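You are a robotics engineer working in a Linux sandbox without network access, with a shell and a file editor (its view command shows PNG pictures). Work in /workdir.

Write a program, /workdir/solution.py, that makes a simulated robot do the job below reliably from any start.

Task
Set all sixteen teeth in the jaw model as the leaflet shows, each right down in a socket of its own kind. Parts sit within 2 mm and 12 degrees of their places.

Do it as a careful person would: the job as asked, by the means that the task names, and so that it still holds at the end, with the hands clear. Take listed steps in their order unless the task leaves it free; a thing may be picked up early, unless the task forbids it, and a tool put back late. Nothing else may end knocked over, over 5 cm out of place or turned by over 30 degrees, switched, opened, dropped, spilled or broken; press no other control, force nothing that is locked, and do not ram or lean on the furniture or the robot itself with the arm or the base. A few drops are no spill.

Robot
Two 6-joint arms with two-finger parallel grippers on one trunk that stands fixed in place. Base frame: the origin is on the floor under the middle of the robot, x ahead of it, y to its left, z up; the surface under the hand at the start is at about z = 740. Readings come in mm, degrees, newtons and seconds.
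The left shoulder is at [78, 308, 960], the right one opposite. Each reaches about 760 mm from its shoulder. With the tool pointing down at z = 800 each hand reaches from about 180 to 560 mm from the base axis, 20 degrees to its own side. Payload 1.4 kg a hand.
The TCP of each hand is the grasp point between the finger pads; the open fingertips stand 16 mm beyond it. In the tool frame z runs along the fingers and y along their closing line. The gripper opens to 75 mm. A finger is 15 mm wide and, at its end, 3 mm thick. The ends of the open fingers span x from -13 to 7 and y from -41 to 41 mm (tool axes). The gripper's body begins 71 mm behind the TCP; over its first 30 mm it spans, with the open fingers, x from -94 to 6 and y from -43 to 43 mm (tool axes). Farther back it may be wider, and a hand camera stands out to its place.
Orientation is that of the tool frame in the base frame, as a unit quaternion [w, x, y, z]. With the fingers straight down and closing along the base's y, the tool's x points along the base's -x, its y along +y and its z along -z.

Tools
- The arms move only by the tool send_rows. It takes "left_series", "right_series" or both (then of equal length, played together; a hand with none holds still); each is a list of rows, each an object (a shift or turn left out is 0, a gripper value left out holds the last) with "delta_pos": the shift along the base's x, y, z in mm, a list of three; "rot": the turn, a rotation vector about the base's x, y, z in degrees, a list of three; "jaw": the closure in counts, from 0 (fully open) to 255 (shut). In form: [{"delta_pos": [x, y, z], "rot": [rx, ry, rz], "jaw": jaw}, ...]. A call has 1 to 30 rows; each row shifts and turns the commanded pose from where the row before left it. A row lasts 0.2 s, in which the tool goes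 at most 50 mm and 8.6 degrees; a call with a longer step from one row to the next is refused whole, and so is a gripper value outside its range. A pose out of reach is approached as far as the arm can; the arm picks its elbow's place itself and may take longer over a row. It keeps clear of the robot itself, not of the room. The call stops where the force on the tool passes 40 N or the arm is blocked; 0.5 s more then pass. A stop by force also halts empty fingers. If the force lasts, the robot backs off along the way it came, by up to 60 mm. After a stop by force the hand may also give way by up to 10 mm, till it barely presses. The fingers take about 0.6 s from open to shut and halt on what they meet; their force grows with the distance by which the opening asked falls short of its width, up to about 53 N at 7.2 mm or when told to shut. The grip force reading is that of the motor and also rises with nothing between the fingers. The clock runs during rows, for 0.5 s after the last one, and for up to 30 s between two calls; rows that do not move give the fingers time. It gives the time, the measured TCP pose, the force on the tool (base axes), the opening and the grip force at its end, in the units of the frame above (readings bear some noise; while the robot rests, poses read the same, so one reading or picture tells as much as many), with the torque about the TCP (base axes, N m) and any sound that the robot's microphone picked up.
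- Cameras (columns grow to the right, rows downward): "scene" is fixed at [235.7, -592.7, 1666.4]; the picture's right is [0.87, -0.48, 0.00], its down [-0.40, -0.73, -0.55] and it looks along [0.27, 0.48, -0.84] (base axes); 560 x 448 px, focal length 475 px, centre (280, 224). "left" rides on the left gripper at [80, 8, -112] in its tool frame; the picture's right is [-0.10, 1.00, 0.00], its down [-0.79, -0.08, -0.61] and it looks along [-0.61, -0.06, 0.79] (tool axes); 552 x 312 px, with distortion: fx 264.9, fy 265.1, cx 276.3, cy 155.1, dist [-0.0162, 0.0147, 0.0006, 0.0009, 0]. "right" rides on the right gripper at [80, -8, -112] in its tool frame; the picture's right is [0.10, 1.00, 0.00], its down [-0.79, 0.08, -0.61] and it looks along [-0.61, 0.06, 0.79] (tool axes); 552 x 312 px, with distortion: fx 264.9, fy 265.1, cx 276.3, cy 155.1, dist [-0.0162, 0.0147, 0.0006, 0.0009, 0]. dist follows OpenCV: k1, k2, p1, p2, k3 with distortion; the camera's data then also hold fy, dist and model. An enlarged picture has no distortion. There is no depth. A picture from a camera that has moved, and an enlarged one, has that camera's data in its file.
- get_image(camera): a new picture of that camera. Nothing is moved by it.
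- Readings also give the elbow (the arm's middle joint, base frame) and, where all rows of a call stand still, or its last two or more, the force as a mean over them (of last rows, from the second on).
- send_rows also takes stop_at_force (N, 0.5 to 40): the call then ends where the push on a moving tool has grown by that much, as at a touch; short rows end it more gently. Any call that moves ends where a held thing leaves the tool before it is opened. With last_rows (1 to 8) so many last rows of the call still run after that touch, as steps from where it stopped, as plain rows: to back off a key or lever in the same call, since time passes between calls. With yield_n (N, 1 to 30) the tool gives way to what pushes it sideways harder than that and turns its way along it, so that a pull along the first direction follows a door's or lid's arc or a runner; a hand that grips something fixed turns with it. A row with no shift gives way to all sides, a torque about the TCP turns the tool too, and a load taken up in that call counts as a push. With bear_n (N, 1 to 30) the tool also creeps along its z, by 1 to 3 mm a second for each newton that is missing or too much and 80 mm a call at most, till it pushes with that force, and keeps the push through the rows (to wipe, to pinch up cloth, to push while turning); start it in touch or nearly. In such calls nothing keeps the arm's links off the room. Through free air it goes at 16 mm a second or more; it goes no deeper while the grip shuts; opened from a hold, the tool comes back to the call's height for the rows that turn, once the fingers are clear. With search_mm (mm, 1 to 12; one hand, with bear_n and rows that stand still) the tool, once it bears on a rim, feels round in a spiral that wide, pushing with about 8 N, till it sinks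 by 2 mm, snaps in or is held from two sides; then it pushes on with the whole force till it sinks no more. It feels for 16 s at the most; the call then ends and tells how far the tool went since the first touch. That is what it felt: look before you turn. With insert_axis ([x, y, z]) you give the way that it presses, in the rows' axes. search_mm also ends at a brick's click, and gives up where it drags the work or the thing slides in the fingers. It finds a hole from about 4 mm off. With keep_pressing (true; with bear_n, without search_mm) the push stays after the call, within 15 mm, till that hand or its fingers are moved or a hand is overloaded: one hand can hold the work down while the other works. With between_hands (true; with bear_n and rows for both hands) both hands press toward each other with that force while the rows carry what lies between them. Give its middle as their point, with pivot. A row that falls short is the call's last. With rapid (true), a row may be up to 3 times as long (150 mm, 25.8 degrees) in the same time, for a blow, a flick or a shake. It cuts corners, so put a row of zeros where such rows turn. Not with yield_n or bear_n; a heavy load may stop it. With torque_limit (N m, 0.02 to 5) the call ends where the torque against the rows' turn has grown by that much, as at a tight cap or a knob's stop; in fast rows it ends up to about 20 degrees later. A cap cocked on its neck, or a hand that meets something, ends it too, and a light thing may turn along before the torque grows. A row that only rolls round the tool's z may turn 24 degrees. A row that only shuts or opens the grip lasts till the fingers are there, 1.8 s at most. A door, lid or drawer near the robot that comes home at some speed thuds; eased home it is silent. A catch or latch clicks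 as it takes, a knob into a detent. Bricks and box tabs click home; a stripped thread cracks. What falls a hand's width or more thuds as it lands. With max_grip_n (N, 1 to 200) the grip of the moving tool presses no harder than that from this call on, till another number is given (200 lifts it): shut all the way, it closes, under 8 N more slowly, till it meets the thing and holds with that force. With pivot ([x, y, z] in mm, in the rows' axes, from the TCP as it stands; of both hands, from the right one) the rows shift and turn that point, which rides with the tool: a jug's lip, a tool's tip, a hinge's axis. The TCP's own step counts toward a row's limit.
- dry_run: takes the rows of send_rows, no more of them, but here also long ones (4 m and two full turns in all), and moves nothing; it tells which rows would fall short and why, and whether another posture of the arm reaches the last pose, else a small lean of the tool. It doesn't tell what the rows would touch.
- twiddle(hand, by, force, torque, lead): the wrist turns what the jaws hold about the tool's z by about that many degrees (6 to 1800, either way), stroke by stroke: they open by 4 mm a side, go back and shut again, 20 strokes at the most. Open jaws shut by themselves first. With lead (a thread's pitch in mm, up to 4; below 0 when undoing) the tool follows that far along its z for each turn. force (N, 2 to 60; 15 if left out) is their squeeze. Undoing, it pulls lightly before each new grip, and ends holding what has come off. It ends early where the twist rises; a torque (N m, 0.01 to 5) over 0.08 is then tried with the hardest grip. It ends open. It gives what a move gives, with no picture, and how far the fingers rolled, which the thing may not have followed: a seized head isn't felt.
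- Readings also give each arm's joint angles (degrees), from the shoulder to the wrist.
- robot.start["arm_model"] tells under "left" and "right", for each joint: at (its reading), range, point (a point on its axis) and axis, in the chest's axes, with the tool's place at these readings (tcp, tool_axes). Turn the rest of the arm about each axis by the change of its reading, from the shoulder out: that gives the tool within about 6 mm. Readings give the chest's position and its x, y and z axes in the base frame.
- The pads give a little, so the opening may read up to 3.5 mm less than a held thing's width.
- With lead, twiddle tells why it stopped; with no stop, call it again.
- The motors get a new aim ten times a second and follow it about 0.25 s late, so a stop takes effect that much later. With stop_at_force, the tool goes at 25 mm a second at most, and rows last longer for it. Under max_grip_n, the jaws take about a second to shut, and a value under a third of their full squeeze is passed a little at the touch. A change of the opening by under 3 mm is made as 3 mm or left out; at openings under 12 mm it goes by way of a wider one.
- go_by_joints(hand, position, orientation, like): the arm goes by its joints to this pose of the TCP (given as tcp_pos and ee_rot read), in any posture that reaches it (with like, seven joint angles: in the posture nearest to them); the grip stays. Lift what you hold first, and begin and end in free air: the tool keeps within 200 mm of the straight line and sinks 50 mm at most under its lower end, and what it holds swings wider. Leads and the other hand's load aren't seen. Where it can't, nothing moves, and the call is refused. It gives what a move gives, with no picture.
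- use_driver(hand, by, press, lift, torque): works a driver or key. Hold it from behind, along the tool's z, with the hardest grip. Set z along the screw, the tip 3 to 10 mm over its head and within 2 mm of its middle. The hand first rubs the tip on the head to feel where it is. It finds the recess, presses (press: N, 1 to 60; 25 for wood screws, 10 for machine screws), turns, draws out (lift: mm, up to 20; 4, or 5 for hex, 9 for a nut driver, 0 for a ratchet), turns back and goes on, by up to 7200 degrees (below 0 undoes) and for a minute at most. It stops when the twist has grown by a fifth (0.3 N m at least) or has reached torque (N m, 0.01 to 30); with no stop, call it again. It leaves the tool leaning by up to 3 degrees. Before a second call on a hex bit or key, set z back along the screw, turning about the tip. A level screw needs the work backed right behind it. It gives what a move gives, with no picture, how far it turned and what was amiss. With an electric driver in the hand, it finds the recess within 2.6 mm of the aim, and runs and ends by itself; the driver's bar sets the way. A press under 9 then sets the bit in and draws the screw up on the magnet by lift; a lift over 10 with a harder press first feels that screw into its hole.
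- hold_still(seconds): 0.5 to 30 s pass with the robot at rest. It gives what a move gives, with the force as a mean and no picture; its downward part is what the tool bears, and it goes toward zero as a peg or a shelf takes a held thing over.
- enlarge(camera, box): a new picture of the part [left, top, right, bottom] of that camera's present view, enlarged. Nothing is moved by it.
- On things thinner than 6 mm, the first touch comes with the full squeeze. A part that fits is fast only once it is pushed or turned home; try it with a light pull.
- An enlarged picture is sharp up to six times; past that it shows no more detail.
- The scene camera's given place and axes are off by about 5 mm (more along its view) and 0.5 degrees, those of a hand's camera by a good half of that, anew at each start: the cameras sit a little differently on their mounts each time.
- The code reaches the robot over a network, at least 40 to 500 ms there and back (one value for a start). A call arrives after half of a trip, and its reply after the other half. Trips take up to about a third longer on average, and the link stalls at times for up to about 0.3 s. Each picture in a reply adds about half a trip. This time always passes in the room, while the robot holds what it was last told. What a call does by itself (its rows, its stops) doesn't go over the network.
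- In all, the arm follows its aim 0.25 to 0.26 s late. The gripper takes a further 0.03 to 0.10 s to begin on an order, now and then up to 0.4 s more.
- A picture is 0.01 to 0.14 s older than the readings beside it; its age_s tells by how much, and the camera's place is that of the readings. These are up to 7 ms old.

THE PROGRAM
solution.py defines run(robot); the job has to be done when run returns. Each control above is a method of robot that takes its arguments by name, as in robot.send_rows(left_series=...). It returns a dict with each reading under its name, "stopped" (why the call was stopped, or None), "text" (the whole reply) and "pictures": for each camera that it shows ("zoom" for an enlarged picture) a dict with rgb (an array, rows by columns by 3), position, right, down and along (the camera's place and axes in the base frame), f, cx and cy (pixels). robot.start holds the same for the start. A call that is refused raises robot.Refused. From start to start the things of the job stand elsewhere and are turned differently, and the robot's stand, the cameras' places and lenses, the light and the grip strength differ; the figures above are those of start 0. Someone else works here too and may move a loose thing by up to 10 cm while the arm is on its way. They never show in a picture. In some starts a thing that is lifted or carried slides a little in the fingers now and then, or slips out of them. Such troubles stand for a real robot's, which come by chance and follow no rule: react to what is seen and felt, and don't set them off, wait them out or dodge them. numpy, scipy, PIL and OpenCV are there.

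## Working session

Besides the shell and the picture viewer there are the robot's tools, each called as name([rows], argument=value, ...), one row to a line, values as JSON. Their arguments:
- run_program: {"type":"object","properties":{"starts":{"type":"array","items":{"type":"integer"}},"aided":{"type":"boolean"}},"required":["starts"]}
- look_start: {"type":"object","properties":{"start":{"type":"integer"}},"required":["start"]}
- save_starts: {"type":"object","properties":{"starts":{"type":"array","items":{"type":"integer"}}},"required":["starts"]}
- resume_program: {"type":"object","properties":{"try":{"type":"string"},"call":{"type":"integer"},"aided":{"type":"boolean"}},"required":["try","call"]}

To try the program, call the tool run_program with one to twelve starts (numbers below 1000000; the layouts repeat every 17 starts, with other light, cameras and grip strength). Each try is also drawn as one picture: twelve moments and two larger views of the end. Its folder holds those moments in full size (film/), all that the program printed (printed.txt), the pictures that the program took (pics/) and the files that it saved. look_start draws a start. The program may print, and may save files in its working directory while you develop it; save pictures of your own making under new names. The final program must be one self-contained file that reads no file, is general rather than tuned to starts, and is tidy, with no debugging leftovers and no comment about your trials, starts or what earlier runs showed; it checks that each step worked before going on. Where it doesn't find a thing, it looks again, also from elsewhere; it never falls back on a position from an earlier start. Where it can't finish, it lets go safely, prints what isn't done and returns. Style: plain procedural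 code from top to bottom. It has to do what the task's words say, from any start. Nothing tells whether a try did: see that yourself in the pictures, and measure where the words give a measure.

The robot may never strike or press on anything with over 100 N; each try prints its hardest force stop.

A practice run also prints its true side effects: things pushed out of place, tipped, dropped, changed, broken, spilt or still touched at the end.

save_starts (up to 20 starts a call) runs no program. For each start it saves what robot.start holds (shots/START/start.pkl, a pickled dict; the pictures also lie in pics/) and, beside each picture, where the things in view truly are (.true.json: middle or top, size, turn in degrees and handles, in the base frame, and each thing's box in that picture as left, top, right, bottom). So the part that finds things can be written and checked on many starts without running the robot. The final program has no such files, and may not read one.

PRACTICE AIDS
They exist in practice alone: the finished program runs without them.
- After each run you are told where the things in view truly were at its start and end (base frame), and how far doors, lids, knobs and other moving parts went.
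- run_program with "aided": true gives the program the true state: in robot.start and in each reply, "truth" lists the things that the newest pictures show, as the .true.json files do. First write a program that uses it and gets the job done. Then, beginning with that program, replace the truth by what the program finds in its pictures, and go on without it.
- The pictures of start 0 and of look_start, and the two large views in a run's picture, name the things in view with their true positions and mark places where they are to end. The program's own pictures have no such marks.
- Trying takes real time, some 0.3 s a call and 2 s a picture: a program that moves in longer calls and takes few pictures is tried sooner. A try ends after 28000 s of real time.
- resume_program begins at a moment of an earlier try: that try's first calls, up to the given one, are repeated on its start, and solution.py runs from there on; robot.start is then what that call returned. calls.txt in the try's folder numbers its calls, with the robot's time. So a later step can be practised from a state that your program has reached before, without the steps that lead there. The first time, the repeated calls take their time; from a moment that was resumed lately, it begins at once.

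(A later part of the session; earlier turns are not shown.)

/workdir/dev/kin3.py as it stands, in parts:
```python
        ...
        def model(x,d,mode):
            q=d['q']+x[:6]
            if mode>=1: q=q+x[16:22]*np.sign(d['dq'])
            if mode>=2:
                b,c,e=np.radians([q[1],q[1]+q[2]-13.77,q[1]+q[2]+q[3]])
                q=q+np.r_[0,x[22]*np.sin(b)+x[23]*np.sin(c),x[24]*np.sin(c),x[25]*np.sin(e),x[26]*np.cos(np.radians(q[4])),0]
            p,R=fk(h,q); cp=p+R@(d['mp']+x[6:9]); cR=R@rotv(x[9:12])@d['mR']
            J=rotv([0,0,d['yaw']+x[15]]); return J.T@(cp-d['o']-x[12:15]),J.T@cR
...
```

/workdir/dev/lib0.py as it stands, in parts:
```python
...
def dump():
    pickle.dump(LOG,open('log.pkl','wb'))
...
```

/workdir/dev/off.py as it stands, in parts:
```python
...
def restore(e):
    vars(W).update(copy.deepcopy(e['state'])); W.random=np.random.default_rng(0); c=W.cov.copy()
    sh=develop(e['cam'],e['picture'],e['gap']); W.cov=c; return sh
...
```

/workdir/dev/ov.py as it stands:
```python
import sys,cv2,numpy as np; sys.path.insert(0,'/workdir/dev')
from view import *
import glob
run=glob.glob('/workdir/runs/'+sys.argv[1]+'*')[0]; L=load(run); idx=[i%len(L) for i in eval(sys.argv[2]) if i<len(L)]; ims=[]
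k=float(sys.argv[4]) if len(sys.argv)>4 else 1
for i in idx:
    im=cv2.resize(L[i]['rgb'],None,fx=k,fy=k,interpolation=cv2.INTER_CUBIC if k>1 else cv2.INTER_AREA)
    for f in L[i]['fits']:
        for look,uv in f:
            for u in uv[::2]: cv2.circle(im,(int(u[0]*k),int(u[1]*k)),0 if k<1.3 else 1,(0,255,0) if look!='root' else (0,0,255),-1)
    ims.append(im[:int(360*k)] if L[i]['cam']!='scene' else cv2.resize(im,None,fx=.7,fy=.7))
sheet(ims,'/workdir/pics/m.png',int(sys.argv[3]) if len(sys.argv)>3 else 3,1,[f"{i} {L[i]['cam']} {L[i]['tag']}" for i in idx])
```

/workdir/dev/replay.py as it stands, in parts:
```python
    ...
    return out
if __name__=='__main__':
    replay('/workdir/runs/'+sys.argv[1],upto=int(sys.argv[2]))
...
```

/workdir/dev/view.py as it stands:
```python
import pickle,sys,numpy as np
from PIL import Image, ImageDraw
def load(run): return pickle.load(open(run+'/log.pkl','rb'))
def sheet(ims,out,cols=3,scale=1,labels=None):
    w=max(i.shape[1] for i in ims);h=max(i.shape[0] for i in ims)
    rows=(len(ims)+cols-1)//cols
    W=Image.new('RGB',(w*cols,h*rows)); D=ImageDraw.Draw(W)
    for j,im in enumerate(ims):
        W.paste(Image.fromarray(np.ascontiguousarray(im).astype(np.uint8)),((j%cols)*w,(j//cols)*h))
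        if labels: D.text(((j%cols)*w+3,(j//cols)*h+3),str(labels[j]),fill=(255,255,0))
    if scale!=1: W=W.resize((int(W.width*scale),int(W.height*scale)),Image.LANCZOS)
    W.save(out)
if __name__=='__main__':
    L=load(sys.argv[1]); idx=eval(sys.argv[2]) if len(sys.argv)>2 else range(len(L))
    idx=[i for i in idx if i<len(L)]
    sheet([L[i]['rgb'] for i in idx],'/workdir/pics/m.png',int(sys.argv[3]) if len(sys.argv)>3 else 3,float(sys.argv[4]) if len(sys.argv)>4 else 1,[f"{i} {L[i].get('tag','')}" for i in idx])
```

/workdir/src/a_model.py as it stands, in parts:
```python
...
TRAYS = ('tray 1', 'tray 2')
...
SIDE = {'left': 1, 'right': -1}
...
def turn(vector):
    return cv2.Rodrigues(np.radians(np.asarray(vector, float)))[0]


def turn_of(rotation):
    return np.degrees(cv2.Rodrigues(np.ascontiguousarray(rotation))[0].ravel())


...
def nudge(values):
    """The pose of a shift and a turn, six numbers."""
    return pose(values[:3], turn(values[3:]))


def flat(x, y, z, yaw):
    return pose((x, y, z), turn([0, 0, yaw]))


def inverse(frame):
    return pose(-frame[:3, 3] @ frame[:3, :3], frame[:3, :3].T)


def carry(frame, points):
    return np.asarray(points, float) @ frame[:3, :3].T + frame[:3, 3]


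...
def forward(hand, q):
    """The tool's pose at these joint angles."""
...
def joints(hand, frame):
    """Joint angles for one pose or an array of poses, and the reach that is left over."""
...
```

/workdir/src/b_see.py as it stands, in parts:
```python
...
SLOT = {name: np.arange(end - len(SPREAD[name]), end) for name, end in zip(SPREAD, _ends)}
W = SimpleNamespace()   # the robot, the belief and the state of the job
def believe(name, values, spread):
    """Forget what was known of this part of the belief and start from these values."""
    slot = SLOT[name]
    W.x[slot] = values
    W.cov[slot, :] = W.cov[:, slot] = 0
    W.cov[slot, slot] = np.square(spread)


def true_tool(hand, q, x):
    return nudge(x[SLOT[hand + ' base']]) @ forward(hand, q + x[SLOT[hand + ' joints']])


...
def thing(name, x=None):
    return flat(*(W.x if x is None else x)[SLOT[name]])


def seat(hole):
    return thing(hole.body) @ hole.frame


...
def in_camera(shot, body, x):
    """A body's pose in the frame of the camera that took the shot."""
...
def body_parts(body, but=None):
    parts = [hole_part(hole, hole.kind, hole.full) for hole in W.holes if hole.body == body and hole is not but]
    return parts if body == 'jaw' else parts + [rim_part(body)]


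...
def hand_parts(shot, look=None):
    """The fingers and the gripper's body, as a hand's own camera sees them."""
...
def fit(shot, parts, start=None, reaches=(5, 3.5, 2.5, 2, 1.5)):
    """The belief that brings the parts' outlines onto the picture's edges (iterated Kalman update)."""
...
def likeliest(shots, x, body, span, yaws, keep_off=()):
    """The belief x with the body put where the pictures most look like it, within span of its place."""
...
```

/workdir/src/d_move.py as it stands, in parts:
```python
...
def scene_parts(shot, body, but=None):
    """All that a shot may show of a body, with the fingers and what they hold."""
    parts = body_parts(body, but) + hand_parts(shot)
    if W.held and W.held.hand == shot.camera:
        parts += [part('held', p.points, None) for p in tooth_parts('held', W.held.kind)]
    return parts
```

```bash
cd /workdir && cat > dev/t18.py <<'EOF'
exec(open('/workdir/dev/off.py').read())
out={}
for run in sys.argv[1:]:
    L=load('runs/'+run); idx=[i for i,e in enumerate(L) if e['tag']=='experiment' and e['cam']=='left']; R=L[idx[0]]['state']; print(run)
    for i in idx:
        e=L[i]; hand=e['cam']; best=None
        sh=restore(e); s=SLOT[hand+' joints']
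        parts=body_parts('jaw')+hand_parts(sh)
        for t in range(60):
            W.x=R['x'].copy(); W.cov=np.eye(len(W.x))*1e-6
            believe(hand+' joints',W.x[s],[1.5,1.5,2,3,3,3]); believe(hand+' base',W.x[SLOT[hand+' base']],[15,15,10,.01,.01,.01])
            g=W.random.multivariate_normal(W.x,W.cov*.5) if t else W.x.copy()
            h=likeliest([sh],g,'jaw',60,g[SLOT['jaw']][3]+np.arange(-8,9,2.)); d=thing('jaw',g)@inverse(thing('jaw',h))
            want=d@true_tool(hand,sh.q,g); g[s[5]]+=0; 
            g[SLOT[hand+' base'][:3]]+=(carry(thing('jaw',g),(100,0,0))-carry(thing('jaw',h),(100,0,0)))
            r=fit(sh,parts,g,(12,9,7,5,3.5,2.5,2,1.5))
            if best is None or r.share*r.count>best.share*best.count: best=r
            if best.share>.9: break
        r=best
        a,b=forward(hand,sh.q),true_tool(hand,sh.q,r.x); S=turn([0,0,-SIDE[hand]*sh.q[0]])
        qt,sp=joints(hand,b)
        print(i,hand[0],t,f'{r.share:.2f}/{r.count}','q',sh.q[:4].round(0),'true-read: arm frame d',(S.T@(b-a)[:3,3]).round(1),'rot',(S.T@turn_of(b[:3,:3]@a[:3,:3].T)).round(1),'dq',(qt-sh.q).round(1),'spare %.1f'%sp,flush=True)
        out[run,i]=(sh.q,b,r.share)
pickle.dump(out,open(f'/tmp/{sys.argv[1]}.pkl','wb'))
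EOF
(python3 dev/t18.py 013_start12  > /tmp/a.txt & python3 dev/t18.py 013_start7 013_start11 > /tmp/b.txt; wait); cat /tmp/a.txt /tmp/b.txt; python3 dev/ov.py 013_start7 "[15,16,17,18,19,20]" 3 1.0
```

```text
013_start12
13 l 0 0.98/203 q [30. 28. 81. 69.] true-read: arm frame d [ 6.4 -2.7  2.3] rot [ 1.3 -3.6 -1.5] dq [ 1.1 -2.1  2.2 -3.6  1.3 -0.5] spare 91.2
14 l 0 0.99/270 q [30. 40. 56. 81.] true-read: arm frame d [ 5.6 -3.3  1.1] rot [ 1.3 -3.6 -1.5] dq [ 1.1 -2.9  4.2 -4.9  1.3 -0.5] spare 42.1
15 l 0 0.99/328 q [31. 47. 43. 85.] true-read: arm frame d [ 5.5 -2.9  1.6] rot [ 1.4 -3.4 -1.3] dq [ 0.9 -3.5  5.6 -5.5  1.4 -0.5] spare 23.2
16 l 0 1.00/436 q [31. 54. 32. 84.] true-read: arm frame d [ 9.8  6.7 -0.5] rot [ 1.4 -3.  -0.4] dq [-0.3 -1.9  3.8 -4.9  1.3 -1. ] spare 9.6
17 l 0 0.99/463 q [31. 58. 23. 86.] true-read: arm frame d [12.6 13.3 -1.9] rot [ 1.5 -2.8  0.2] dq [-1.  -0.4  1.5 -3.9  1.2 -1.1] spare 2.4
18 l 0 1.00/553 q [30. 65. 28. 66.] true-read: arm frame d [10.2 12.7 -0.3] rot [ 1.6 -2.8  0.3] dq [-0.9 -1.4  3.4 -4.8  1.2 -1.1] spare 6.3
19 l 0 1.00/572 q [30. 62. 37. 62.] true-read: arm frame d [8.  9.2 1.7] rot [ 1.6 -3.   0.1] dq [-0.5 -2.4  4.8 -5.5  1.3 -0.9] spare 14.9
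20 l 0 1.00/548 q [30. 58. 46. 57.] true-read: arm frame d [ 5.3 -0.8  4.3] rot [ 1.6 -3.4 -0.7] dq [ 0.6 -3.3  5.9 -5.9  1.5 -0.7] spare 27.9
21 l 0 0.99/519 q [30. 53. 56. 51.] true-read: arm frame d [ 5.1 -1.6  5. ] rot [ 1.6 -3.4 -0.7] dq [ 0.7 -2.9  4.9 -5.4  1.5 -0.6] spare 42.2
22 l 0 0.99/440 q [30. 45. 70. 45.] true-read: arm frame d [ 6.1 -1.7  5.5] rot [ 1.6 -3.5 -0.8] dq [ 0.8 -2.3  3.4 -4.6  1.5 -0.6] spare 68.6
23 l 0 1.00/568 q [30. 57. 46. 56.] true-read: arm frame d [ 5.  -3.   4.6] rot [ 1.6 -3.4 -0.9] dq [ 0.8 -3.4  6.  -5.9  1.5 -0.7] spare 28.9
24 l 0 1.00/546 q [30. 65. 29. 66.] true-read: arm frame d [10.2 11.5 -0.3] rot [ 1.6 -2.8  0.2] dq [-0.7 -1.6  3.7 -5.   1.2 -1. ] spare 6.9
25 l 0 1.00/359 q [30. 49. 30. 81.] true-read: arm frame d [9.6 9.  2.4] rot [ 1.5 -3.   0. ] dq [-0.5 -1.8  3.4 -4.5  1.2 -1. ] spare 7.5
26 l 0 0.99/420 q [30. 42. 46. 72.] true-read: arm frame d [ 4.8 -1.   5.9] rot [ 1.6 -3.4 -0.7] dq [ 0.7 -3.2  4.7 -4.9  1.5 -0.6] spare 26.2
013_start7
13 l 0 1.00/253 q [18. 28. 80. 70.] true-read: arm frame d [-2.4 -0.9  0.9] rot [-3.1  3.9  3.4] dq [-1.5  3.3 -4.5  5.  -3.   1.9] spare 73.7
14 l 0 1.00/338 q [18. 40. 55. 82.] true-read: arm frame d [-2.1 -0.  -0.2] rot [-3.1  3.9  3.4] dq [-1.5  4.7 -7.4  6.5 -3.1  1.9] spare 23.0
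15 l 0 1.00/488 q [18. 48. 43. 83.] true-read: arm frame d [-4.9 -2.3 -2.8] rot [-3.4  4.   2.9] dq [-1.1  5.4 -8.7  7.4 -3.2  2. ] spare 7.9
16 l 0 1.00/526 q [18. 54. 32. 82.] true-read: arm frame d [-11.  -11.5  -6.4] rot [-3.6  4.7  2.1] dq [ 0.   5.2 -8.4  7.8 -3.2  2.7] spare 1.9
17 l 0 1.00/428 q [18. 57. 26. 82.] true-read: arm frame d [-12.6 -12.8  -7.3] rot [-3.7  4.6  1.9] dq [ 0.2  5.2 -8.6  7.9 -3.2  2.8] spare 0.3
18 l 0 0.99/402 q [19. 65. 29. 66.] true-read: arm frame d [-15.  -14.3  -9.7] rot [-4.   5.1  1.3] dq [ 0.3  5.2 -8.5  8.4 -3.3  2.6] spare 1.0
19 l 0 1.00/404 q [19. 62. 38. 61.] true-read: arm frame d [-11.7 -11.2  -8. ] rot [-3.9  4.9  1.4] dq [-0.   5.1 -8.6  8.3 -3.3  2.4] spare 4.6
20 l 0 1.00/418 q [19. 58. 46. 57.] true-read: arm frame d [-8.6 -6.  -7.1] rot [-3.8  4.6  1.7] dq [-0.6  4.8 -8.1  7.8 -3.2  2.2] spare 11.1
21 l 0 0.99/459 q [19. 53. 55. 52.] true-read: arm frame d [-5.1 -0.5 -5.7] rot [-3.6  4.3  2. ] dq [-1.1  4.7 -8.   7.6 -3.2  2. ] spare 21.8
22 l 0 1.00/583 q [19. 45. 70. 45.] true-read: arm frame d [-4.1 -0.1 -5.4] rot [-3.6  4.2  2.1] dq [-1.2  3.8 -6.   6.4 -3.1  1.9] spare 49.0
23 l 0 0.99/401 q [19. 57. 46. 57.] true-read: arm frame d [-8.6 -1.6 -7.4] rot [-3.8  4.6  2. ] dq [-1.   4.8 -8.   7.8 -3.3  2.1] spare 11.3
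24 l 0 0.99/383 q [18. 65. 28. 66.] true-read: arm frame d [-15.2 -10.9  -9.7] rot [-4.   5.   1.5] dq [-0.1  4.9 -8.   8.1 -3.3  2.6] spare 0.9
25 l 0 1.00/284 q [18. 49. 29. 82.] true-read: arm frame d [-11.1 -10.5  -8.1] rot [-4.   5.   1.5] dq [ -0.2   8.4 -14.8  11.4  -3.4   2.5] spare -0.7
26 l 0 1.00/303 q [19. 42. 46. 73.] true-read: arm frame d [-4.7 -3.4 -5.8] rot [-3.8  4.4  1.8] dq [-0.9  5.6 -9.1  7.8 -3.3  2. ] spare 10.0
013_start11
13 l 0 1.00/225 q [19. 28. 80. 70.] true-read: arm frame d [-5.9  2.2  0.2] rot [-2.8  5.  -2.1] dq [-1.2  3.8 -4.8  6.2 -2.8 -3.4] spare 72.5
14 l 0 1.00/294 q [19. 40. 56. 81.] true-read: arm frame d [-8.   3.9 -0.6] rot [-2.8  4.9 -1.9] dq [-1.4  4.1 -6.   6.8 -2.8 -3.3] spare 25.6
15 l 0 1.00/471 q [19. 47. 44. 82.] true-read: arm frame d [-12.7   3.   -3. ] rot [-2.5  5.2 -2. ] dq [-1.1  3.8 -5.7  7.2 -2.7 -2.9] spare 11.6
16 l 0 1.00/534 q [19. 55. 31. 81.] true-read: arm frame d [-18.3   3.   -6.8] rot [-2.1  5.4 -2. ] dq [-1.   2.1 -2.4  5.8 -2.6 -2.7] spare 4.3
17 l 0 1.00/468 q [19. 58. 25. 82.] true-read: arm frame d [-20.5   2.7  -9.4] rot [-2.1  5.6 -2.1] dq [-1.   0.6  0.8  4.3 -2.7 -2.6] spare 2.8
18 l 0 0.99/427 q [19. 65. 30. 65.] true-read: arm frame d [-22.7   3.6 -11.8] rot [-1.9  6.1 -2.3] dq [-1.   1.7 -1.3  5.8 -2.7 -2.6] spare 4.6
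19 l 0 0.99/440 q [19. 62. 38. 61.] true-read: arm frame d [-19.8   2.2 -10.1] rot [-1.8  5.9 -2.5] dq [-0.9  2.8 -3.6  6.8 -2.7 -2.7] spare 8.2
20 l 0 0.99/461 q [19. 58. 46. 57.] true-read: arm frame d [-16.7   3.9  -9. ] rot [-1.8  5.7 -2.4] dq [-1.   3.3 -4.9  7.3 -2.6 -2.8] spare 14.6
21 l 0 0.99/514 q [19. 53. 55. 52.] true-read: arm frame d [-13.2   4.1  -8.1] rot [-1.7  5.5 -2.5] dq [-1.1  3.7 -5.7  7.5 -2.6 -2.9] spare 25.1
22 l 0 1.00/584 q [19. 45. 70. 45.] true-read: arm frame d [-8.   3.5 -6.8] rot [-1.7  5.2 -2.7] dq [-1.   4.  -6.2  7.4 -2.7 -3.1] spare 48.4
23 l 0 0.99/447 q [19. 58. 45. 57.] true-read: arm frame d [-16.8   4.3  -9.2] rot [-1.7  5.7 -2.4] dq [-1.1  3.3 -4.8  7.3 -2.6 -2.9] spare 14.1
24 l 0 1.00/403 q [19. 65. 29. 66.] true-read: arm frame d [-22.6   4.3 -10.7] rot [-1.8  6.  -2.2] dq [-1.1  1.6 -1.3  5.9 -2.7 -2.6] spare 4.0
25 l 0 1.00/325 q [19. 49. 30. 81.] true-read: arm frame d [-19.2   2.1  -9.1] rot [-1.9  5.8 -2.4] dq [-1.   2.2 -2.6  6.3 -2.7 -2.7] spare 3.6
26 l 0 1.00/372 q [19. 42. 46. 72.] true-read: arm frame d [-12.3   2.6  -8.1] rot [-1.9  5.6 -2.6] dq [-1.   4.3 -6.2  7.6 -2.8 -3. ] spare 13.4
```

View /workdir/pics/m.png

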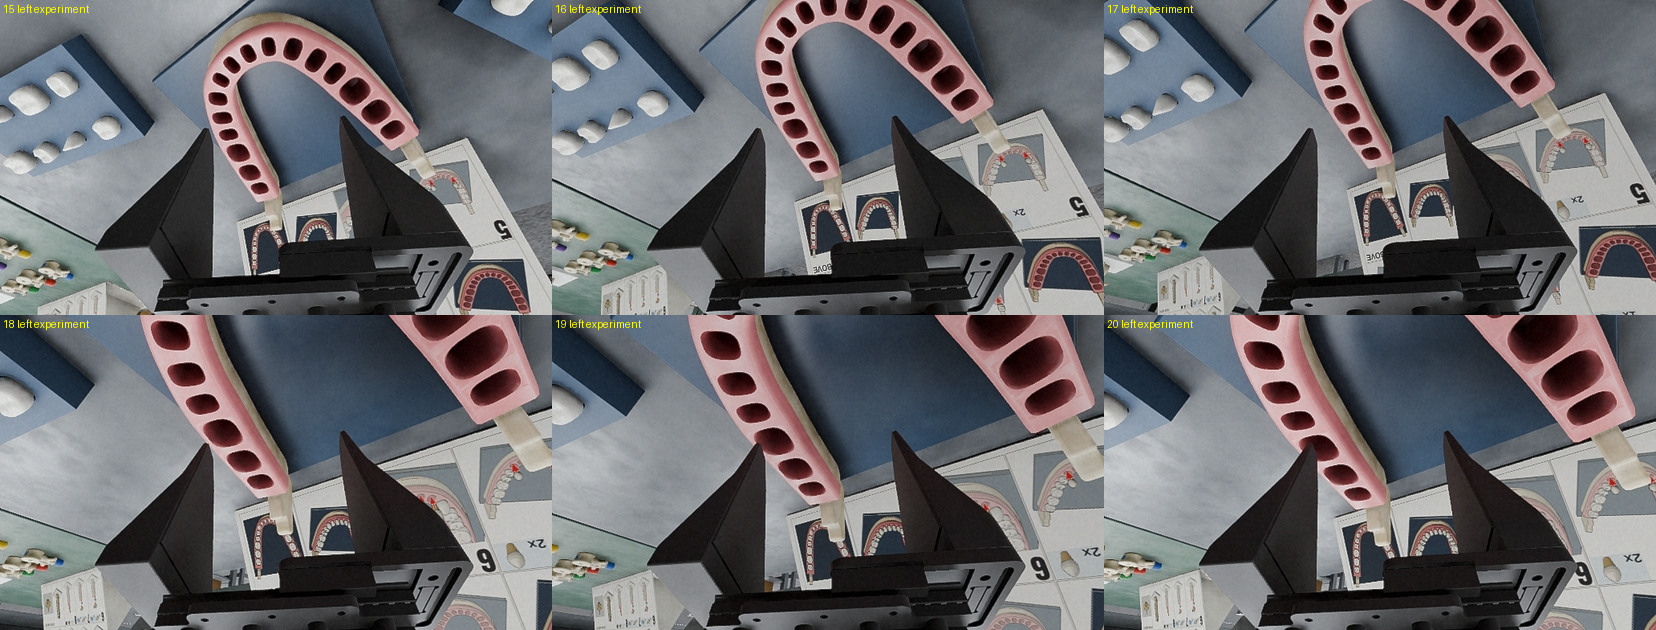

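```bash
cd /workdir && cat > dev/meas.py <<'EOF'
exec(open('/workdir/dev/off.py').read())
for run in sys.argv[1:]:
    L=load('runs/'+run); out=[]
    for i,e in enumerate(L[:-1]):
        hand=e['cam']
        if hand=='scene' or not e['fits'] or e['tag'] in('measure_camera','pick'): continue
        sh=restore(e); N=L[i+1]['state']; W.x=N['x'].copy(); W.cov=np.eye(len(W.x))*1e-8
        W.x[SLOT[hand+' camera']]=L[-1]['state']['x'][SLOT[hand+' camera']]
        if e['tag']=='look_at':
            W.holes=copy.deepcopy([x for x in L if x['tag']=='track'][0]['state']['holes'])
            def near(b):
                p=carry(in_camera(sh,b,W.x),(70,0,0) if b=='jaw' else (0,0,0)); return np.linalg.norm(p)*(3-2*p[2]/np.linalg.norm(p))
            b=min(('jaw',)+TRAYS,key=near)
        else:
            p=W.read[hand][:3,3]; b=min(W.holes,key=lambda h:np.linalg.norm((seat(h)[:3,3]-p)[:2])).body
            if W.held: b='jaw'
        believe(hand+' joints',W.x[SLOT[hand+' joints']],[3,3,5,5,5,5]); believe(hand+' base',W.x[SLOT[hand+' base']],[20,20,20,.01,.01,.01])
        r=fit(sh,scene_parts(sh,b),None,(4,3,2.5,2,1.5))
        if r.share<.7 or r.count<60: continue
        T=in_camera(sh,b,r.x); used=np.concatenate([SLOT[hand+' joints'],SLOT[hand+' base']])
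        def vec(A): D=inverse(T)@A; return np.r_[D[:3,3],turn_of(D[:3,:3])]
        J=np.array([vec(in_camera(sh,b,r.x+.01*np.eye(len(r.x))[k]))/.01 for k in used]).T
        C=J@r.cov[np.ix_(used,used)]@J.T
        pt=np.concatenate([l.points for l in r.lines]).mean(0)
        out.append(dict(i=i,hand=hand,body=b,q=sh.q,T=T,C=C,pt=pt,tag=e['tag'],wide=sh.f<300,held=bool(W.held),count=r.count))
    pickle.dump(dict(m=out,state=L[-1]['state']),open(f'dev/meas_{run}.pkl','wb')); print(run,len(out),flush=True)
EOF
(python3 dev/meas.py 012_start{0,2,3,4,5,6} > /tmp/a.txt 2>&1 & python3 dev/meas.py 012_start{7,8,9,10,11,12} > /tmp/b.txt 2>&1; wait); cat /tmp/a.txt /tmp/b.txt
python3 - <<'EOF'
import pickle,glob
exec(open('/workdir/dev/off.py').read())
for f in sorted(glob.glob('dev/meas_012*')):
    S=pickle.load(open(f,'rb'))['state']; print(f[13:-4],[S['x'][SLOT[h+w]][:n].round(1).tolist() for h in SIDE for w,n in((' joints',6),(' base',3))])
EOF
```

```text
012_start0 88
012_start2 90
012_start3 14
012_start4 94
012_start5 91
012_start6 91
012_start7 15
012_start8 85
012_start9 83
012_start10 85
012_start11 85
012_start12 26
start0 [[-0.1, 1.1, -1.3, 3.6, 0.1, -2.7], [10.3, 4.9, -6.0], [1.1, -0.1, 1.1, -1.4, 2.3, -0.0], [2.0, -0.9, -0.7]]
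start10 [[0.1, 1.1, -0.3, 1.6, 1.5, 0.7], [8.1, -3.2, 0.7], [-0.3, 1.1, -0.5, 2.6, -0.2, -2.0], [8.5, -0.2, 1.2]]
start11 [[-1.2, 2.0, -2.1, 5.4, -2.9, -3.9], [15.1, -4.9, -2.0], [-0.2, 0.1, 0.9, -1.1, 0.0, -1.3], [-3.3, -1.3, 2.2]]
start12 [[0.3, 0.8, -1.1, -3.3, 1.1, -1.7], [-8.6, 0.7, 1.6], [0.1, 0.2, 0.8, 0.5, 1.7, -2.1], [10.8, 3.7, 1.7]]
start2 [[0.5, 0.3, -0.1, 1.0, 1.1, 3.7], [5.7, 0.3, 1.6], [-0.5, 1.4, -1.0, 3.1, -0.4, -2.3], [15.6, -2.4, -0.7]]
start3 [[0.4, 0.5, -0.0, 2.4, 0.8, 1.6], [0.7, -6.3, -1.6], [-0.2, 0.2, 0.4, -2.2, 1.1, -0.2], [-16.1, -4.9, 1.7]]
start4 [[-0.6, 0.2, 1.4, -2.2, -0.5, 2.0], [0.2, 5.9, 1.5], [0.2, 0.6, -0.2, -0.9, -0.9, 2.0], [-2.8, -0.9, 2.0]]
start5 [[-0.8, 1.1, 0.5, -1.3, 0.3, 1.6], [4.4, 4.9, 3.0], [0.7, 0.7, 0.6, -3.5, 0.9, -0.5], [-0.1, 3.7, 2.3]]
start6 [[-1.1, 0.3, 0.3, 0.8, -2.5, 1.4], [4.8, 3.6, -0.9], [0.4, 0.4, 0.1, 0.2, 0.8, -2.4], [-0.7, 0.6, 2.1]]
start7 [[-0.9, 1.4, -0.7, 4.0, -2.6, 2.3], [17.5, -1.5, -0.2], [-0.3, 0.4, 0.2, 0.8, 0.2, 0.9], [-0.1, -1.4, 1.9]]
start8 [[-0.4, 0.5, 0.6, -1.8, -1.2, 2.1], [5.2, 3.3, 2.6], [0.2, 0.6, 0.1, -3.0, 0.5, 2.7], [-0.0, -4.5, 2.3]]
start9 [[-0.5, 1.0, -0.1, 0.5, -1.0, 4.1], [11.3, 1.0, 1.4], [0.5, 0.4, 0.1, -3.5, 0.5, -2.5], [-9.0, -6.7, -0.7]]
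```

```bash
cd /workdir && cat > dev/models.py <<'EOF'
exec(open('/workdir/dev/off.py').read())
import glob
from scipy.optimize import least_squares
def S_(hand,q): return turn([0,0,-SIDE[hand]*q[0]])
def mA(hand,q,p): return nudge(p[6:12])@forward(hand,q+p[:6])
PA=[1.2,1.5,1.5,3,2.5,2.5,10,8,6,.3,.3,.3]
def mB(k):
    def f(hand,q,p):
        a,b=forward(hand,q),forward(hand,q+p[:6])
        b[:3,3]=a[:3,3]+k*(b-a)[:3,3]+S_(hand,q)@p[12:15]
        return nudge(p[6:12])@b
    return f
PB=[1.2,1.5,1.5,3,2.5,2.5,3,3,3,.3,.3,.3,5,5,5]
def mC(hand,q,p):
    a,b=forward(hand,q),forward(hand,q+p[:6])
    b[:3,3]=a[:3,3]+(.3+p[15])*(b-a)[:3,3]+S_(hand,q)@p[12:15]
    return nudge(p[6:12])@b
def mD(hand,q,p):   # position from its own joint errors
    b=forward(hand,q+p[:6]); b[:3,3]=forward(hand,q+p[12:18])[:3,3]
    return nudge(p[6:12])@b
def mE(hand,q,p):
    b=forward(hand,q+p[:6]); b[:3,3]=forward(hand,q+.25*p[:6]+p[12:18])[:3,3]+S_(hand,q)@p[18:21]
    return nudge(p[6:12])@b
MODELS={'A':(mA,PA),'B0':(mB(0),PB),'B.3':(mB(.3),PB),'B.6':(mB(.6),PB),'B1':(mB(1),PB[:6]+[10,8,6]+PB[9:12]+[12,12,8]),'C':(mC,PB+[.5]),'E':(mE,PB[:12]+[.5,.5,.5,1,1,1,4,4,4])}
def solve(D,model,prior,keep):
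    S=D['state']; M=[m for m in D['m'] if keep(m)]; n=len(prior); bodies=('jaw',)+TRAYS
    b0=np.concatenate([S['x'][SLOT[b]] for b in bodies]); sig=np.r_[prior,prior,[10,10,.5,2]*3]
    mount={h:S['mount'][h]@nudge(S['x'][SLOT[h+' camera']]) for h in SIDE}
    for m in M:
        A=np.eye(6); x,y,z=m['pt']; A[:3,3:]=np.radians([[0,z,-y],[-z,0,x],[y,-x,0]]); m['A']=A
        m['Wh']=np.linalg.inv(np.linalg.cholesky(A@m['C']@A.T+np.diag([1,1,1,.2,.2,.2])**2))
    def errs(p):
        out=[]
        for m in M:
            h=m['hand']; pp=p[:n] if h=='left' else p[n:2*n]; k=bodies.index(m['body'])
            T=inverse(model(h,m['q'],pp)@mount[h])@flat(*(b0+p[2*n:])[4*k:4*k+4]); d=inverse(m['T'])@T
            out.append(m['A']@np.r_[d[:3,3],turn_of(d[:3,:3])])
        return np.array(out)
    r=least_squares(lambda p:np.r_[np.concatenate([m['Wh']@e for m,e in zip(M,errs(p))]),p/sig],np.zeros(len(sig)),max_nfev=4,method='trf',x_scale=sig)
    return r.x,errs(r.x),M,2*r.cost
if __name__=='__main__':
  for f in sys.argv[2:]:
    D=pickle.load(open(f'/workdir/dev/meas_012_start{f}.pkl','rb')); t=f'{f:>3}'
    for name in sys.argv[1].split(','):
        p,e,M,c=solve(D,*MODELS[name],lambda m:m['q'][2]>55); w=np.array([m['count']>200 for m in M]); d=np.linalg.norm(e[w,:3],axis=1)
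        t+=f' | {name} chi {c/len(M):.1f} rms {np.sqrt((d**2).mean()):.1f} max {d.max():.1f}'+(f' k {p[15]+.3:.2f} {p[31]+.3:.2f}' if name=='C' else '')
    print(t,flush=True)
EOF
(python3 dev/models.py A,B0,B.3,B1,C,E 0 2 4 5 6 > /tmp/a.txt 2>&1 & python3 dev/models.py A,B0,B.3,B1,C,E 8 9 10 11 12 > /tmp/b.txt 2>&1; wait); cat /tmp/a.txt /tmp/b.txt
```

```text
  0 | A chi 1.6 rms 0.9 max 1.8 | B0 chi 3.4 rms 1.6 max 4.2 | B.3 chi 2.4 rms 1.2 max 2.4 | B1 chi 1.4 rms 0.8 max 1.5 | C chi 3.3 rms 1.6 max 3.5 k 0.61 0.46 | E chi 1.8 rms 0.8 max 1.5
  2 | A chi 1.6 rms 0.8 max 1.7 | B0 chi 6.5 rms 1.8 max 4.0 | B.3 chi 4.2 rms 1.4 max 2.5 | B1 chi 1.6 rms 0.8 max 1.7 | C chi 5.4 rms 2.2 max 3.8 k 1.09 1.07 | E chi 2.2 rms 0.8 max 1.7
  4 | A chi 2.5 rms 1.1 max 2.2 | B0 chi 3.6 rms 1.5 max 3.0 | B.3 chi 2.8 rms 1.2 max 2.3 | B1 chi 2.3 rms 1.0 max 2.4 | C chi 3.6 rms 1.5 max 2.4 k 0.85 0.72 | E chi 2.5 rms 1.0 max 2.4
  5 | A chi 2.6 rms 1.1 max 2.5 | B0 chi 5.2 rms 1.9 max 3.5 | B.3 chi 3.5 rms 1.4 max 2.6 | B1 chi 2.6 rms 1.1 max 2.3 | C chi 5.7 rms 2.0 max 3.2 k 0.49 0.56 | E chi 2.9 rms 1.1 max 2.2
  6 | A chi 1.4 rms 0.8 max 1.5 | B0 chi 2.8 rms 1.3 max 2.4 | B.3 chi 2.0 rms 1.1 max 1.8 | B1 chi 1.3 rms 0.7 max 1.5 | C chi 1.4 rms 0.7 max 1.7 k 1.03 0.84 | E chi 1.5 rms 0.7 max 1.4
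  8 | A chi 2.0 rms 1.0 max 2.8 | B0 chi 5.1 rms 1.9 max 4.2 | B.3 chi 3.2 rms 1.3 max 2.8 | B1 chi 2.0 rms 1.0 max 2.8 | C chi 4.0 rms 1.7 max 2.8 k 0.86 0.85 | E chi 2.3 rms 1.0 max 2.2
  9 | A chi 1.8 rms 1.0 max 2.9 | B0 chi 4.6 rms 1.9 max 6.0 | B.3 chi 3.3 rms 1.5 max 5.0 | B1 chi 1.8 rms 1.0 max 2.9 | C chi 3.7 rms 1.7 max 5.1 k 0.61 0.43 | E chi 2.2 rms 1.0 max 3.6
 10 | A chi 1.9 rms 0.9 max 1.5 | B0 chi 3.7 rms 1.4 max 2.7 | B.3 chi 2.7 rms 1.1 max 2.0 | B1 chi 1.8 rms 0.9 max 1.6 | C chi 2.3 rms 1.1 max 1.9 k 0.97 0.92 | E chi 2.0 rms 0.9 max 1.6
 11 | A chi 2.6 rms 1.3 max 3.2 | B0 chi 14.7 rms 3.8 max 6.7 | B.3 chi 8.8 rms 2.8 max 4.9 | B1 chi 2.5 rms 1.2 max 3.0 | C chi 19.7 rms 4.2 max 8.0 k 0.56 0.33 | E chi 4.5 rms 1.7 max 3.2
 12 | A chi 1.7 rms 0.7 max 1.2 | B0 chi 7.6 rms 2.3 max 5.5 | B.3 chi 4.1 rms 1.5 max 3.3 | B1 chi 1.6 rms 0.7 max 1.2 | C chi 3.0 rms 1.3 max 1.9 k 0.97 0.72 | E chi 2.4 rms 0.8 max 1.6
```

```bash
cd /workdir && cat > dev/models2.py <<'EOF'
__name__='x'
exec(open('/workdir/dev/models.py').read())
KN=np.array([62,47,38,26.])
def ramps(q2): return np.clip((KN[:-1]-q2)/-np.diff(KN),0,1)
def mK(arm):
    def f(hand,q,p):
        T=mA(hand,q,p); d=ramps(q[2])@p[12:21].reshape(3,3); T[:3,3]+=S_(hand,q)@d if arm else d; return T
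    return f
def mF(hand,q,p):
    T=mA(hand,q,p); S=S_(hand,q); b=S.T@p[6:9]; r=ramps(q[2])
    T[:3,3]+=S@(r@p[12:21].reshape(3,3)-b*[r@[.3,.4,.3],r@[.1,.65,.25],r@[.1,.65,.25]]); return T
MODELS={'A':(mA,PA),'arm':(mK(1),PA+[4,2,2,6,7,3,3,3,2]),'world':(mK(0),PA+[4,3,2,6,7,3,3,3,2]),'F0':(mF,PA+[.01]*9),'F':(mF,PA+[2,1,1.5,2,2,1.5,2,2,1.5])}
for f in sys.argv[2:]:
    D=pickle.load(open(f'/workdir/dev/meas_012_start{f}.pkl','rb'))
    for o in ('/tmp/013_start12.pkl','/tmp/013_start7.pkl'):
        for (run,i),(q,b,sh) in pickle.load(open(o,'rb')).items():
            if run==f'013_start{f}':
                R=[e for e in load('runs/'+run) if e['tag']=='experiment' and e['cam']=='left'][0]['state']
                T=inverse(b@R['mount']['left']@nudge(R['x'][SLOT['left camera']]))@flat(*R['x'][SLOT['jaw']])
                D['m'].append(dict(i=-i,hand='left',body='jaw',q=q,T=T,C=np.eye(6)*.01,pt=np.array([100,0,0.]),count=400))
    t=f'{f:>3}'
    for name in sys.argv[1].split(','):
        p,e,M,c=solve(D,*MODELS[name],lambda m:True); w=np.array([m['q'][2]<52 for m in M]); d=np.linalg.norm(e[w,:3],axis=1)
        if w.any(): t+=f' | {name} chi {c:.0f} n {w.sum()} rms {np.sqrt((d**2).mean()):.1f} max {d.max():.1f}'
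    print(t,'base',p[6:9].round(0),p[27:30].round(0),flush=True)
EOF
(python3 dev/models2.py A,arm,world,F0,F 0 2 7 4 5 3 > /tmp/a.txt 2>&1 & python3 dev/models2.py A,arm,world,F0,F 11 12 10 9 6 > /tmp/b.txt 2>&1; wait); cat /tmp/a.txt /tmp/b.txt
```

```text
  0 | A chi 296 n 49 rms 2.1 max 5.2 | arm chi 188 n 49 rms 1.3 max 3.1 | world chi 195 n 49 rms 1.4 max 3.7 | F0 chi 266 n 49 rms 1.9 max 4.1 | F chi 196 n 49 rms 1.4 max 3.4 base [5. 2. 1.] [-0. -2.  2.]
  2 | A chi 225 n 44 rms 1.7 max 4.9 | arm chi 163 n 44 rms 1.3 max 2.7 | world chi 162 n 44 rms 1.2 max 2.7 | F0 chi 196 n 44 rms 1.5 max 3.8 | F chi 164 n 44 rms 1.2 max 2.7 base [-2.  3.  3.] [ 6. -0.  1.]
  7 | A chi 1022 n 13 rms 6.5 max 10.4 | arm chi 242 n 13 rms 2.5 max 5.2 | world chi 234 n 13 rms 2.4 max 5.3 | F0 chi 232 n 13 rms 2.5 max 5.2 | F chi 228 n 13 rms 2.4 max 5.3 base [18.  9.  5.] [-4. -2.  1.]
  4 | A chi 253 n 52 rms 1.9 max 5.9 | arm chi 214 n 52 rms 1.4 max 4.5 | world chi 214 n 52 rms 1.4 max 4.5 | F0 chi 238 n 52 rms 1.5 max 4.7 | F chi 220 n 52 rms 1.5 max 4.5 base [-1.  3.  3.] [-2. -4.  4.]
  5 | A chi 270 n 45 rms 1.8 max 5.6 | arm chi 217 n 45 rms 1.3 max 2.8 | world chi 217 n 45 rms 1.3 max 2.8 | F0 chi 248 n 45 rms 1.4 max 3.8 | F chi 219 n 45 rms 1.2 max 2.8 base [-1.  1.  2.] [-3. -3.  3.]
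  3 | A chi 34 n 7 rms 1.1 max 1.6 | arm chi 24 n 7 rms 0.6 max 1.1 | world chi 24 n 7 rms 0.6 max 1.0 | F0 chi 36 n 7 rms 0.9 max 1.5 | F chi 33 n 7 rms 0.8 max 1.6 base [ 3. -1.  1.] [-4. -3.  2.]
 11 | A chi 1179 n 34 rms 3.7 max 7.7 | arm chi 391 n 34 rms 1.9 max 3.5 | world chi 368 n 34 rms 1.8 max 3.7 | F0 chi 383 n 34 rms 1.9 max 3.5 | F chi 354 n 34 rms 1.7 max 3.0 base [18. -1.  3.] [-3.  0.  2.]
 12 | A chi 1244 n 18 rms 7.4 max 14.8 | arm chi 239 n 18 rms 2.2 max 6.4 | world chi 243 n 18 rms 2.2 max 6.0 | F0 chi 279 n 18 rms 2.6 max 6.4 | F chi 247 n 18 rms 2.2 max 6.2 base [-10.  -9.   4.] [2. 0. 2.]
 10 | A chi 303 n 45 rms 2.0 max 8.7 | arm chi 172 n 45 rms 1.2 max 2.3 | world chi 173 n 45 rms 1.2 max 2.3 | F0 chi 238 n 45 rms 1.7 max 5.7 | F chi 181 n 45 rms 1.2 max 2.4 base [0. 2. 1.] [ 5. -2.  2.]
  9 | A chi 182 n 27 rms 1.4 max 2.7 | arm chi 168 n 27 rms 1.2 max 2.6 | world chi 168 n 27 rms 1.2 max 2.6 | F0 chi 218 n 27 rms 1.5 max 2.6 | F chi 186 n 27 rms 1.3 max 2.6 base [1. 2. 2.] [-7. -8.  1.]
  6 | A chi 155 n 43 rms 1.4 max 2.9 | arm chi 139 n 43 rms 1.2 max 2.9 | world chi 139 n 43 rms 1.2 max 3.0 | F0 chi 154 n 43 rms 1.2 max 3.0 | F chi 143 n 43 rms 1.2 max 3.0 base [1. 3. 2.] [-0. -2.  2.]
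```

```bash
cd /workdir && python3 - <<'EOF'
import re,glob,numpy as np
for r in sorted(glob.glob('runs/012_*'),key=lambda s:int(s.split('start')[1])):
    out=[];n=0;att=[];k=0;big=[]
    for l in open(r+'/trace.txt'):
        if l.startswith('PICK'):
            if k>2: att.append(f'{kind}x{k-1}')
            kind=l.split('->')[1].split()[0]; k=0
        m=re.search(r'pic (\d+) see_held share (\S+)/(\d+) .* x \[(.*?)\]',l)
        if m:
            d=np.array(m[4].split(),float); k+=1
            if np.abs(d[:3]).max()>1.6 or np.abs(d[3:]).max()>4 or float(m[2])<.45: out.append(f"{m[1]}:{kind[-3:]} {m[2]} {d.round(1).tolist()}")
        if 'TEXT' in l or 'STOP' in l: big.append(l.strip()[:150])
    print(r[5:],' | '.join(out),'  ATT',att,big)
EOF
grep -A22 'PICK call 27' runs/012_start3/trace.txt | cut -c1-160 | tail -16
```

```text
012_start0    ATT ['jaw#6:molx3', 'jaw#5:molx3', 'jaw#1:incx2'] []
012_start2    ATT ['jaw#7:wisx3', 'jaw#13:molx2', 'jaw#4:prex2'] []
012_start3    ATT ['jaw#15:wisx3'] []
012_start4    ATT ['jaw#15:wisx3', 'jaw#7:wisx3', 'jaw#14:molx3', 'jaw#6:molx2', 'jaw#12:prex3', 'jaw#11:prex2', 'jaw#2:canx2'] []
012_start5    ATT ['jaw#15:wisx3', 'jaw#14:molx3', 'jaw#10:canx3'] []
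012_start6    ATT ['jaw#6:molx2', 'jaw#13:molx2', 'jaw#2:canx2', 'jaw#1:incx3'] []
012_start7    ATT [] []
012_start8    ATT ['jaw#14:molx2', 'jaw#5:molx2'] []
012_start9    ATT ['jaw#15:wisx3', 'jaw#6:molx2', 'jaw#3:prex3', 'jaw#10:canx2'] []
012_start10 45:mol 0.60 [-0.8, 0.3, 2.2, -0.0, -0.6, 0.0] | 47:mol 0.73 [-0.7, 0.1, 2.3, -0.1, 0.1, 0.1]   ATT ['jaw#0:incx2'] []
012_start11    ATT ['jaw#13:molx2', 'jaw#11:prex3', 'jaw#2:canx3'] []
012_start12    ATT ['jaw#15:wisx2', 'jaw#14:molx2'] []
   pic 16 see_held share 0.67/99 att  held moved [0.3  0.32 0.97] x [ 0.25  0.24  0.9   1.77 -1.03 -0.06]
  PLACE cost [0.9] at [0. 0. 4.] rot [0. 0. 0.] gap 26.0
   pic 17 track share 0.95/278 att 0 jaw moved [-1.48  0.73 -0.78]
      steer [ 47.58  95.75 -41.44] -> [-2.64  1.77 -3.49] rot [-0.32  0.53  0.28] F [1.9, 0.4, -0.2] gap 25.9 t 96.1
   pic 18 track share 0.98/336 att 0 jaw moved [-1.06  0.02  1.58]
   pic 18 see_held share 0.72/99 att  held moved [0.4  0.5  1.01] x [ 0.34  0.34  0.99  1.92 -1.28 -0.  ]
      steer [-3.71  1.92 -8.18] -> [-0.6   1.08 -0.04] rot [-0.12 -0.18 -0.04] F [-6.6, 0.3, -0.1] gap 25.9 t 97.7
      steer [-0.6   1.08 -0.04] -> [-1.45 -0.04  2.94] rot [0.08 0.32 0.01] F [-5.3, 0.5, -0.8] gap 25.9 t 98.7
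      steer [-1.45 -0.04  2.94] -> [ 0.25 -0.05  1.45] rot [ 0.17  0.25 -0.1 ] F [3.5, -1.1, 0.9] gap 25.9 t 99.7
      steer [  0.25  -0.05 -28.55] -> [-2.55  0.15 -6.16] rot [0.18 1.06 0.11] F [-0.1, -0.1, -0.1] gap 25.9 t 101.8
      steer [-2.55  0.15 29.84] -> [ 0.78 -0.35  2.32] rot [ 0.13 -0.19  0.06] F [2.7, 0.4, -0.7] gap 25.9 t 103.2
   pic 19 track share 0.99/321 att 0 jaw moved [-0.17 -0.31  0.22]
   pic 19 see_held share 0.69/99 att  held moved [0.37 0.36 0.69] x [ 0.32  0.25  0.68  1.11 -1.1  -0.04]
      steer [ 0.45 -0.76 -3.22] -> [ 0.89 -1.66  2.19] rot [ 0.22 -0.63 -0.23] F [-1.2, -0.3, -0.8] gap 25.9 t 104.8
      steer [ 0.89 -1.66  2.19] -> [-0.59 -1.72 -0.04] rot [-0.3  -0.07 -0.33] F [6.4, -0.2, -0.1] gap 25.9 t 105.8
      steer [-0.59 -1.72 -0.04] -> [0.77 0.09 2.58] rot [-0.28 -0.32  0.1 ] F [3.2, 0.6, 1.0] gap 25.9 t 106.8
```

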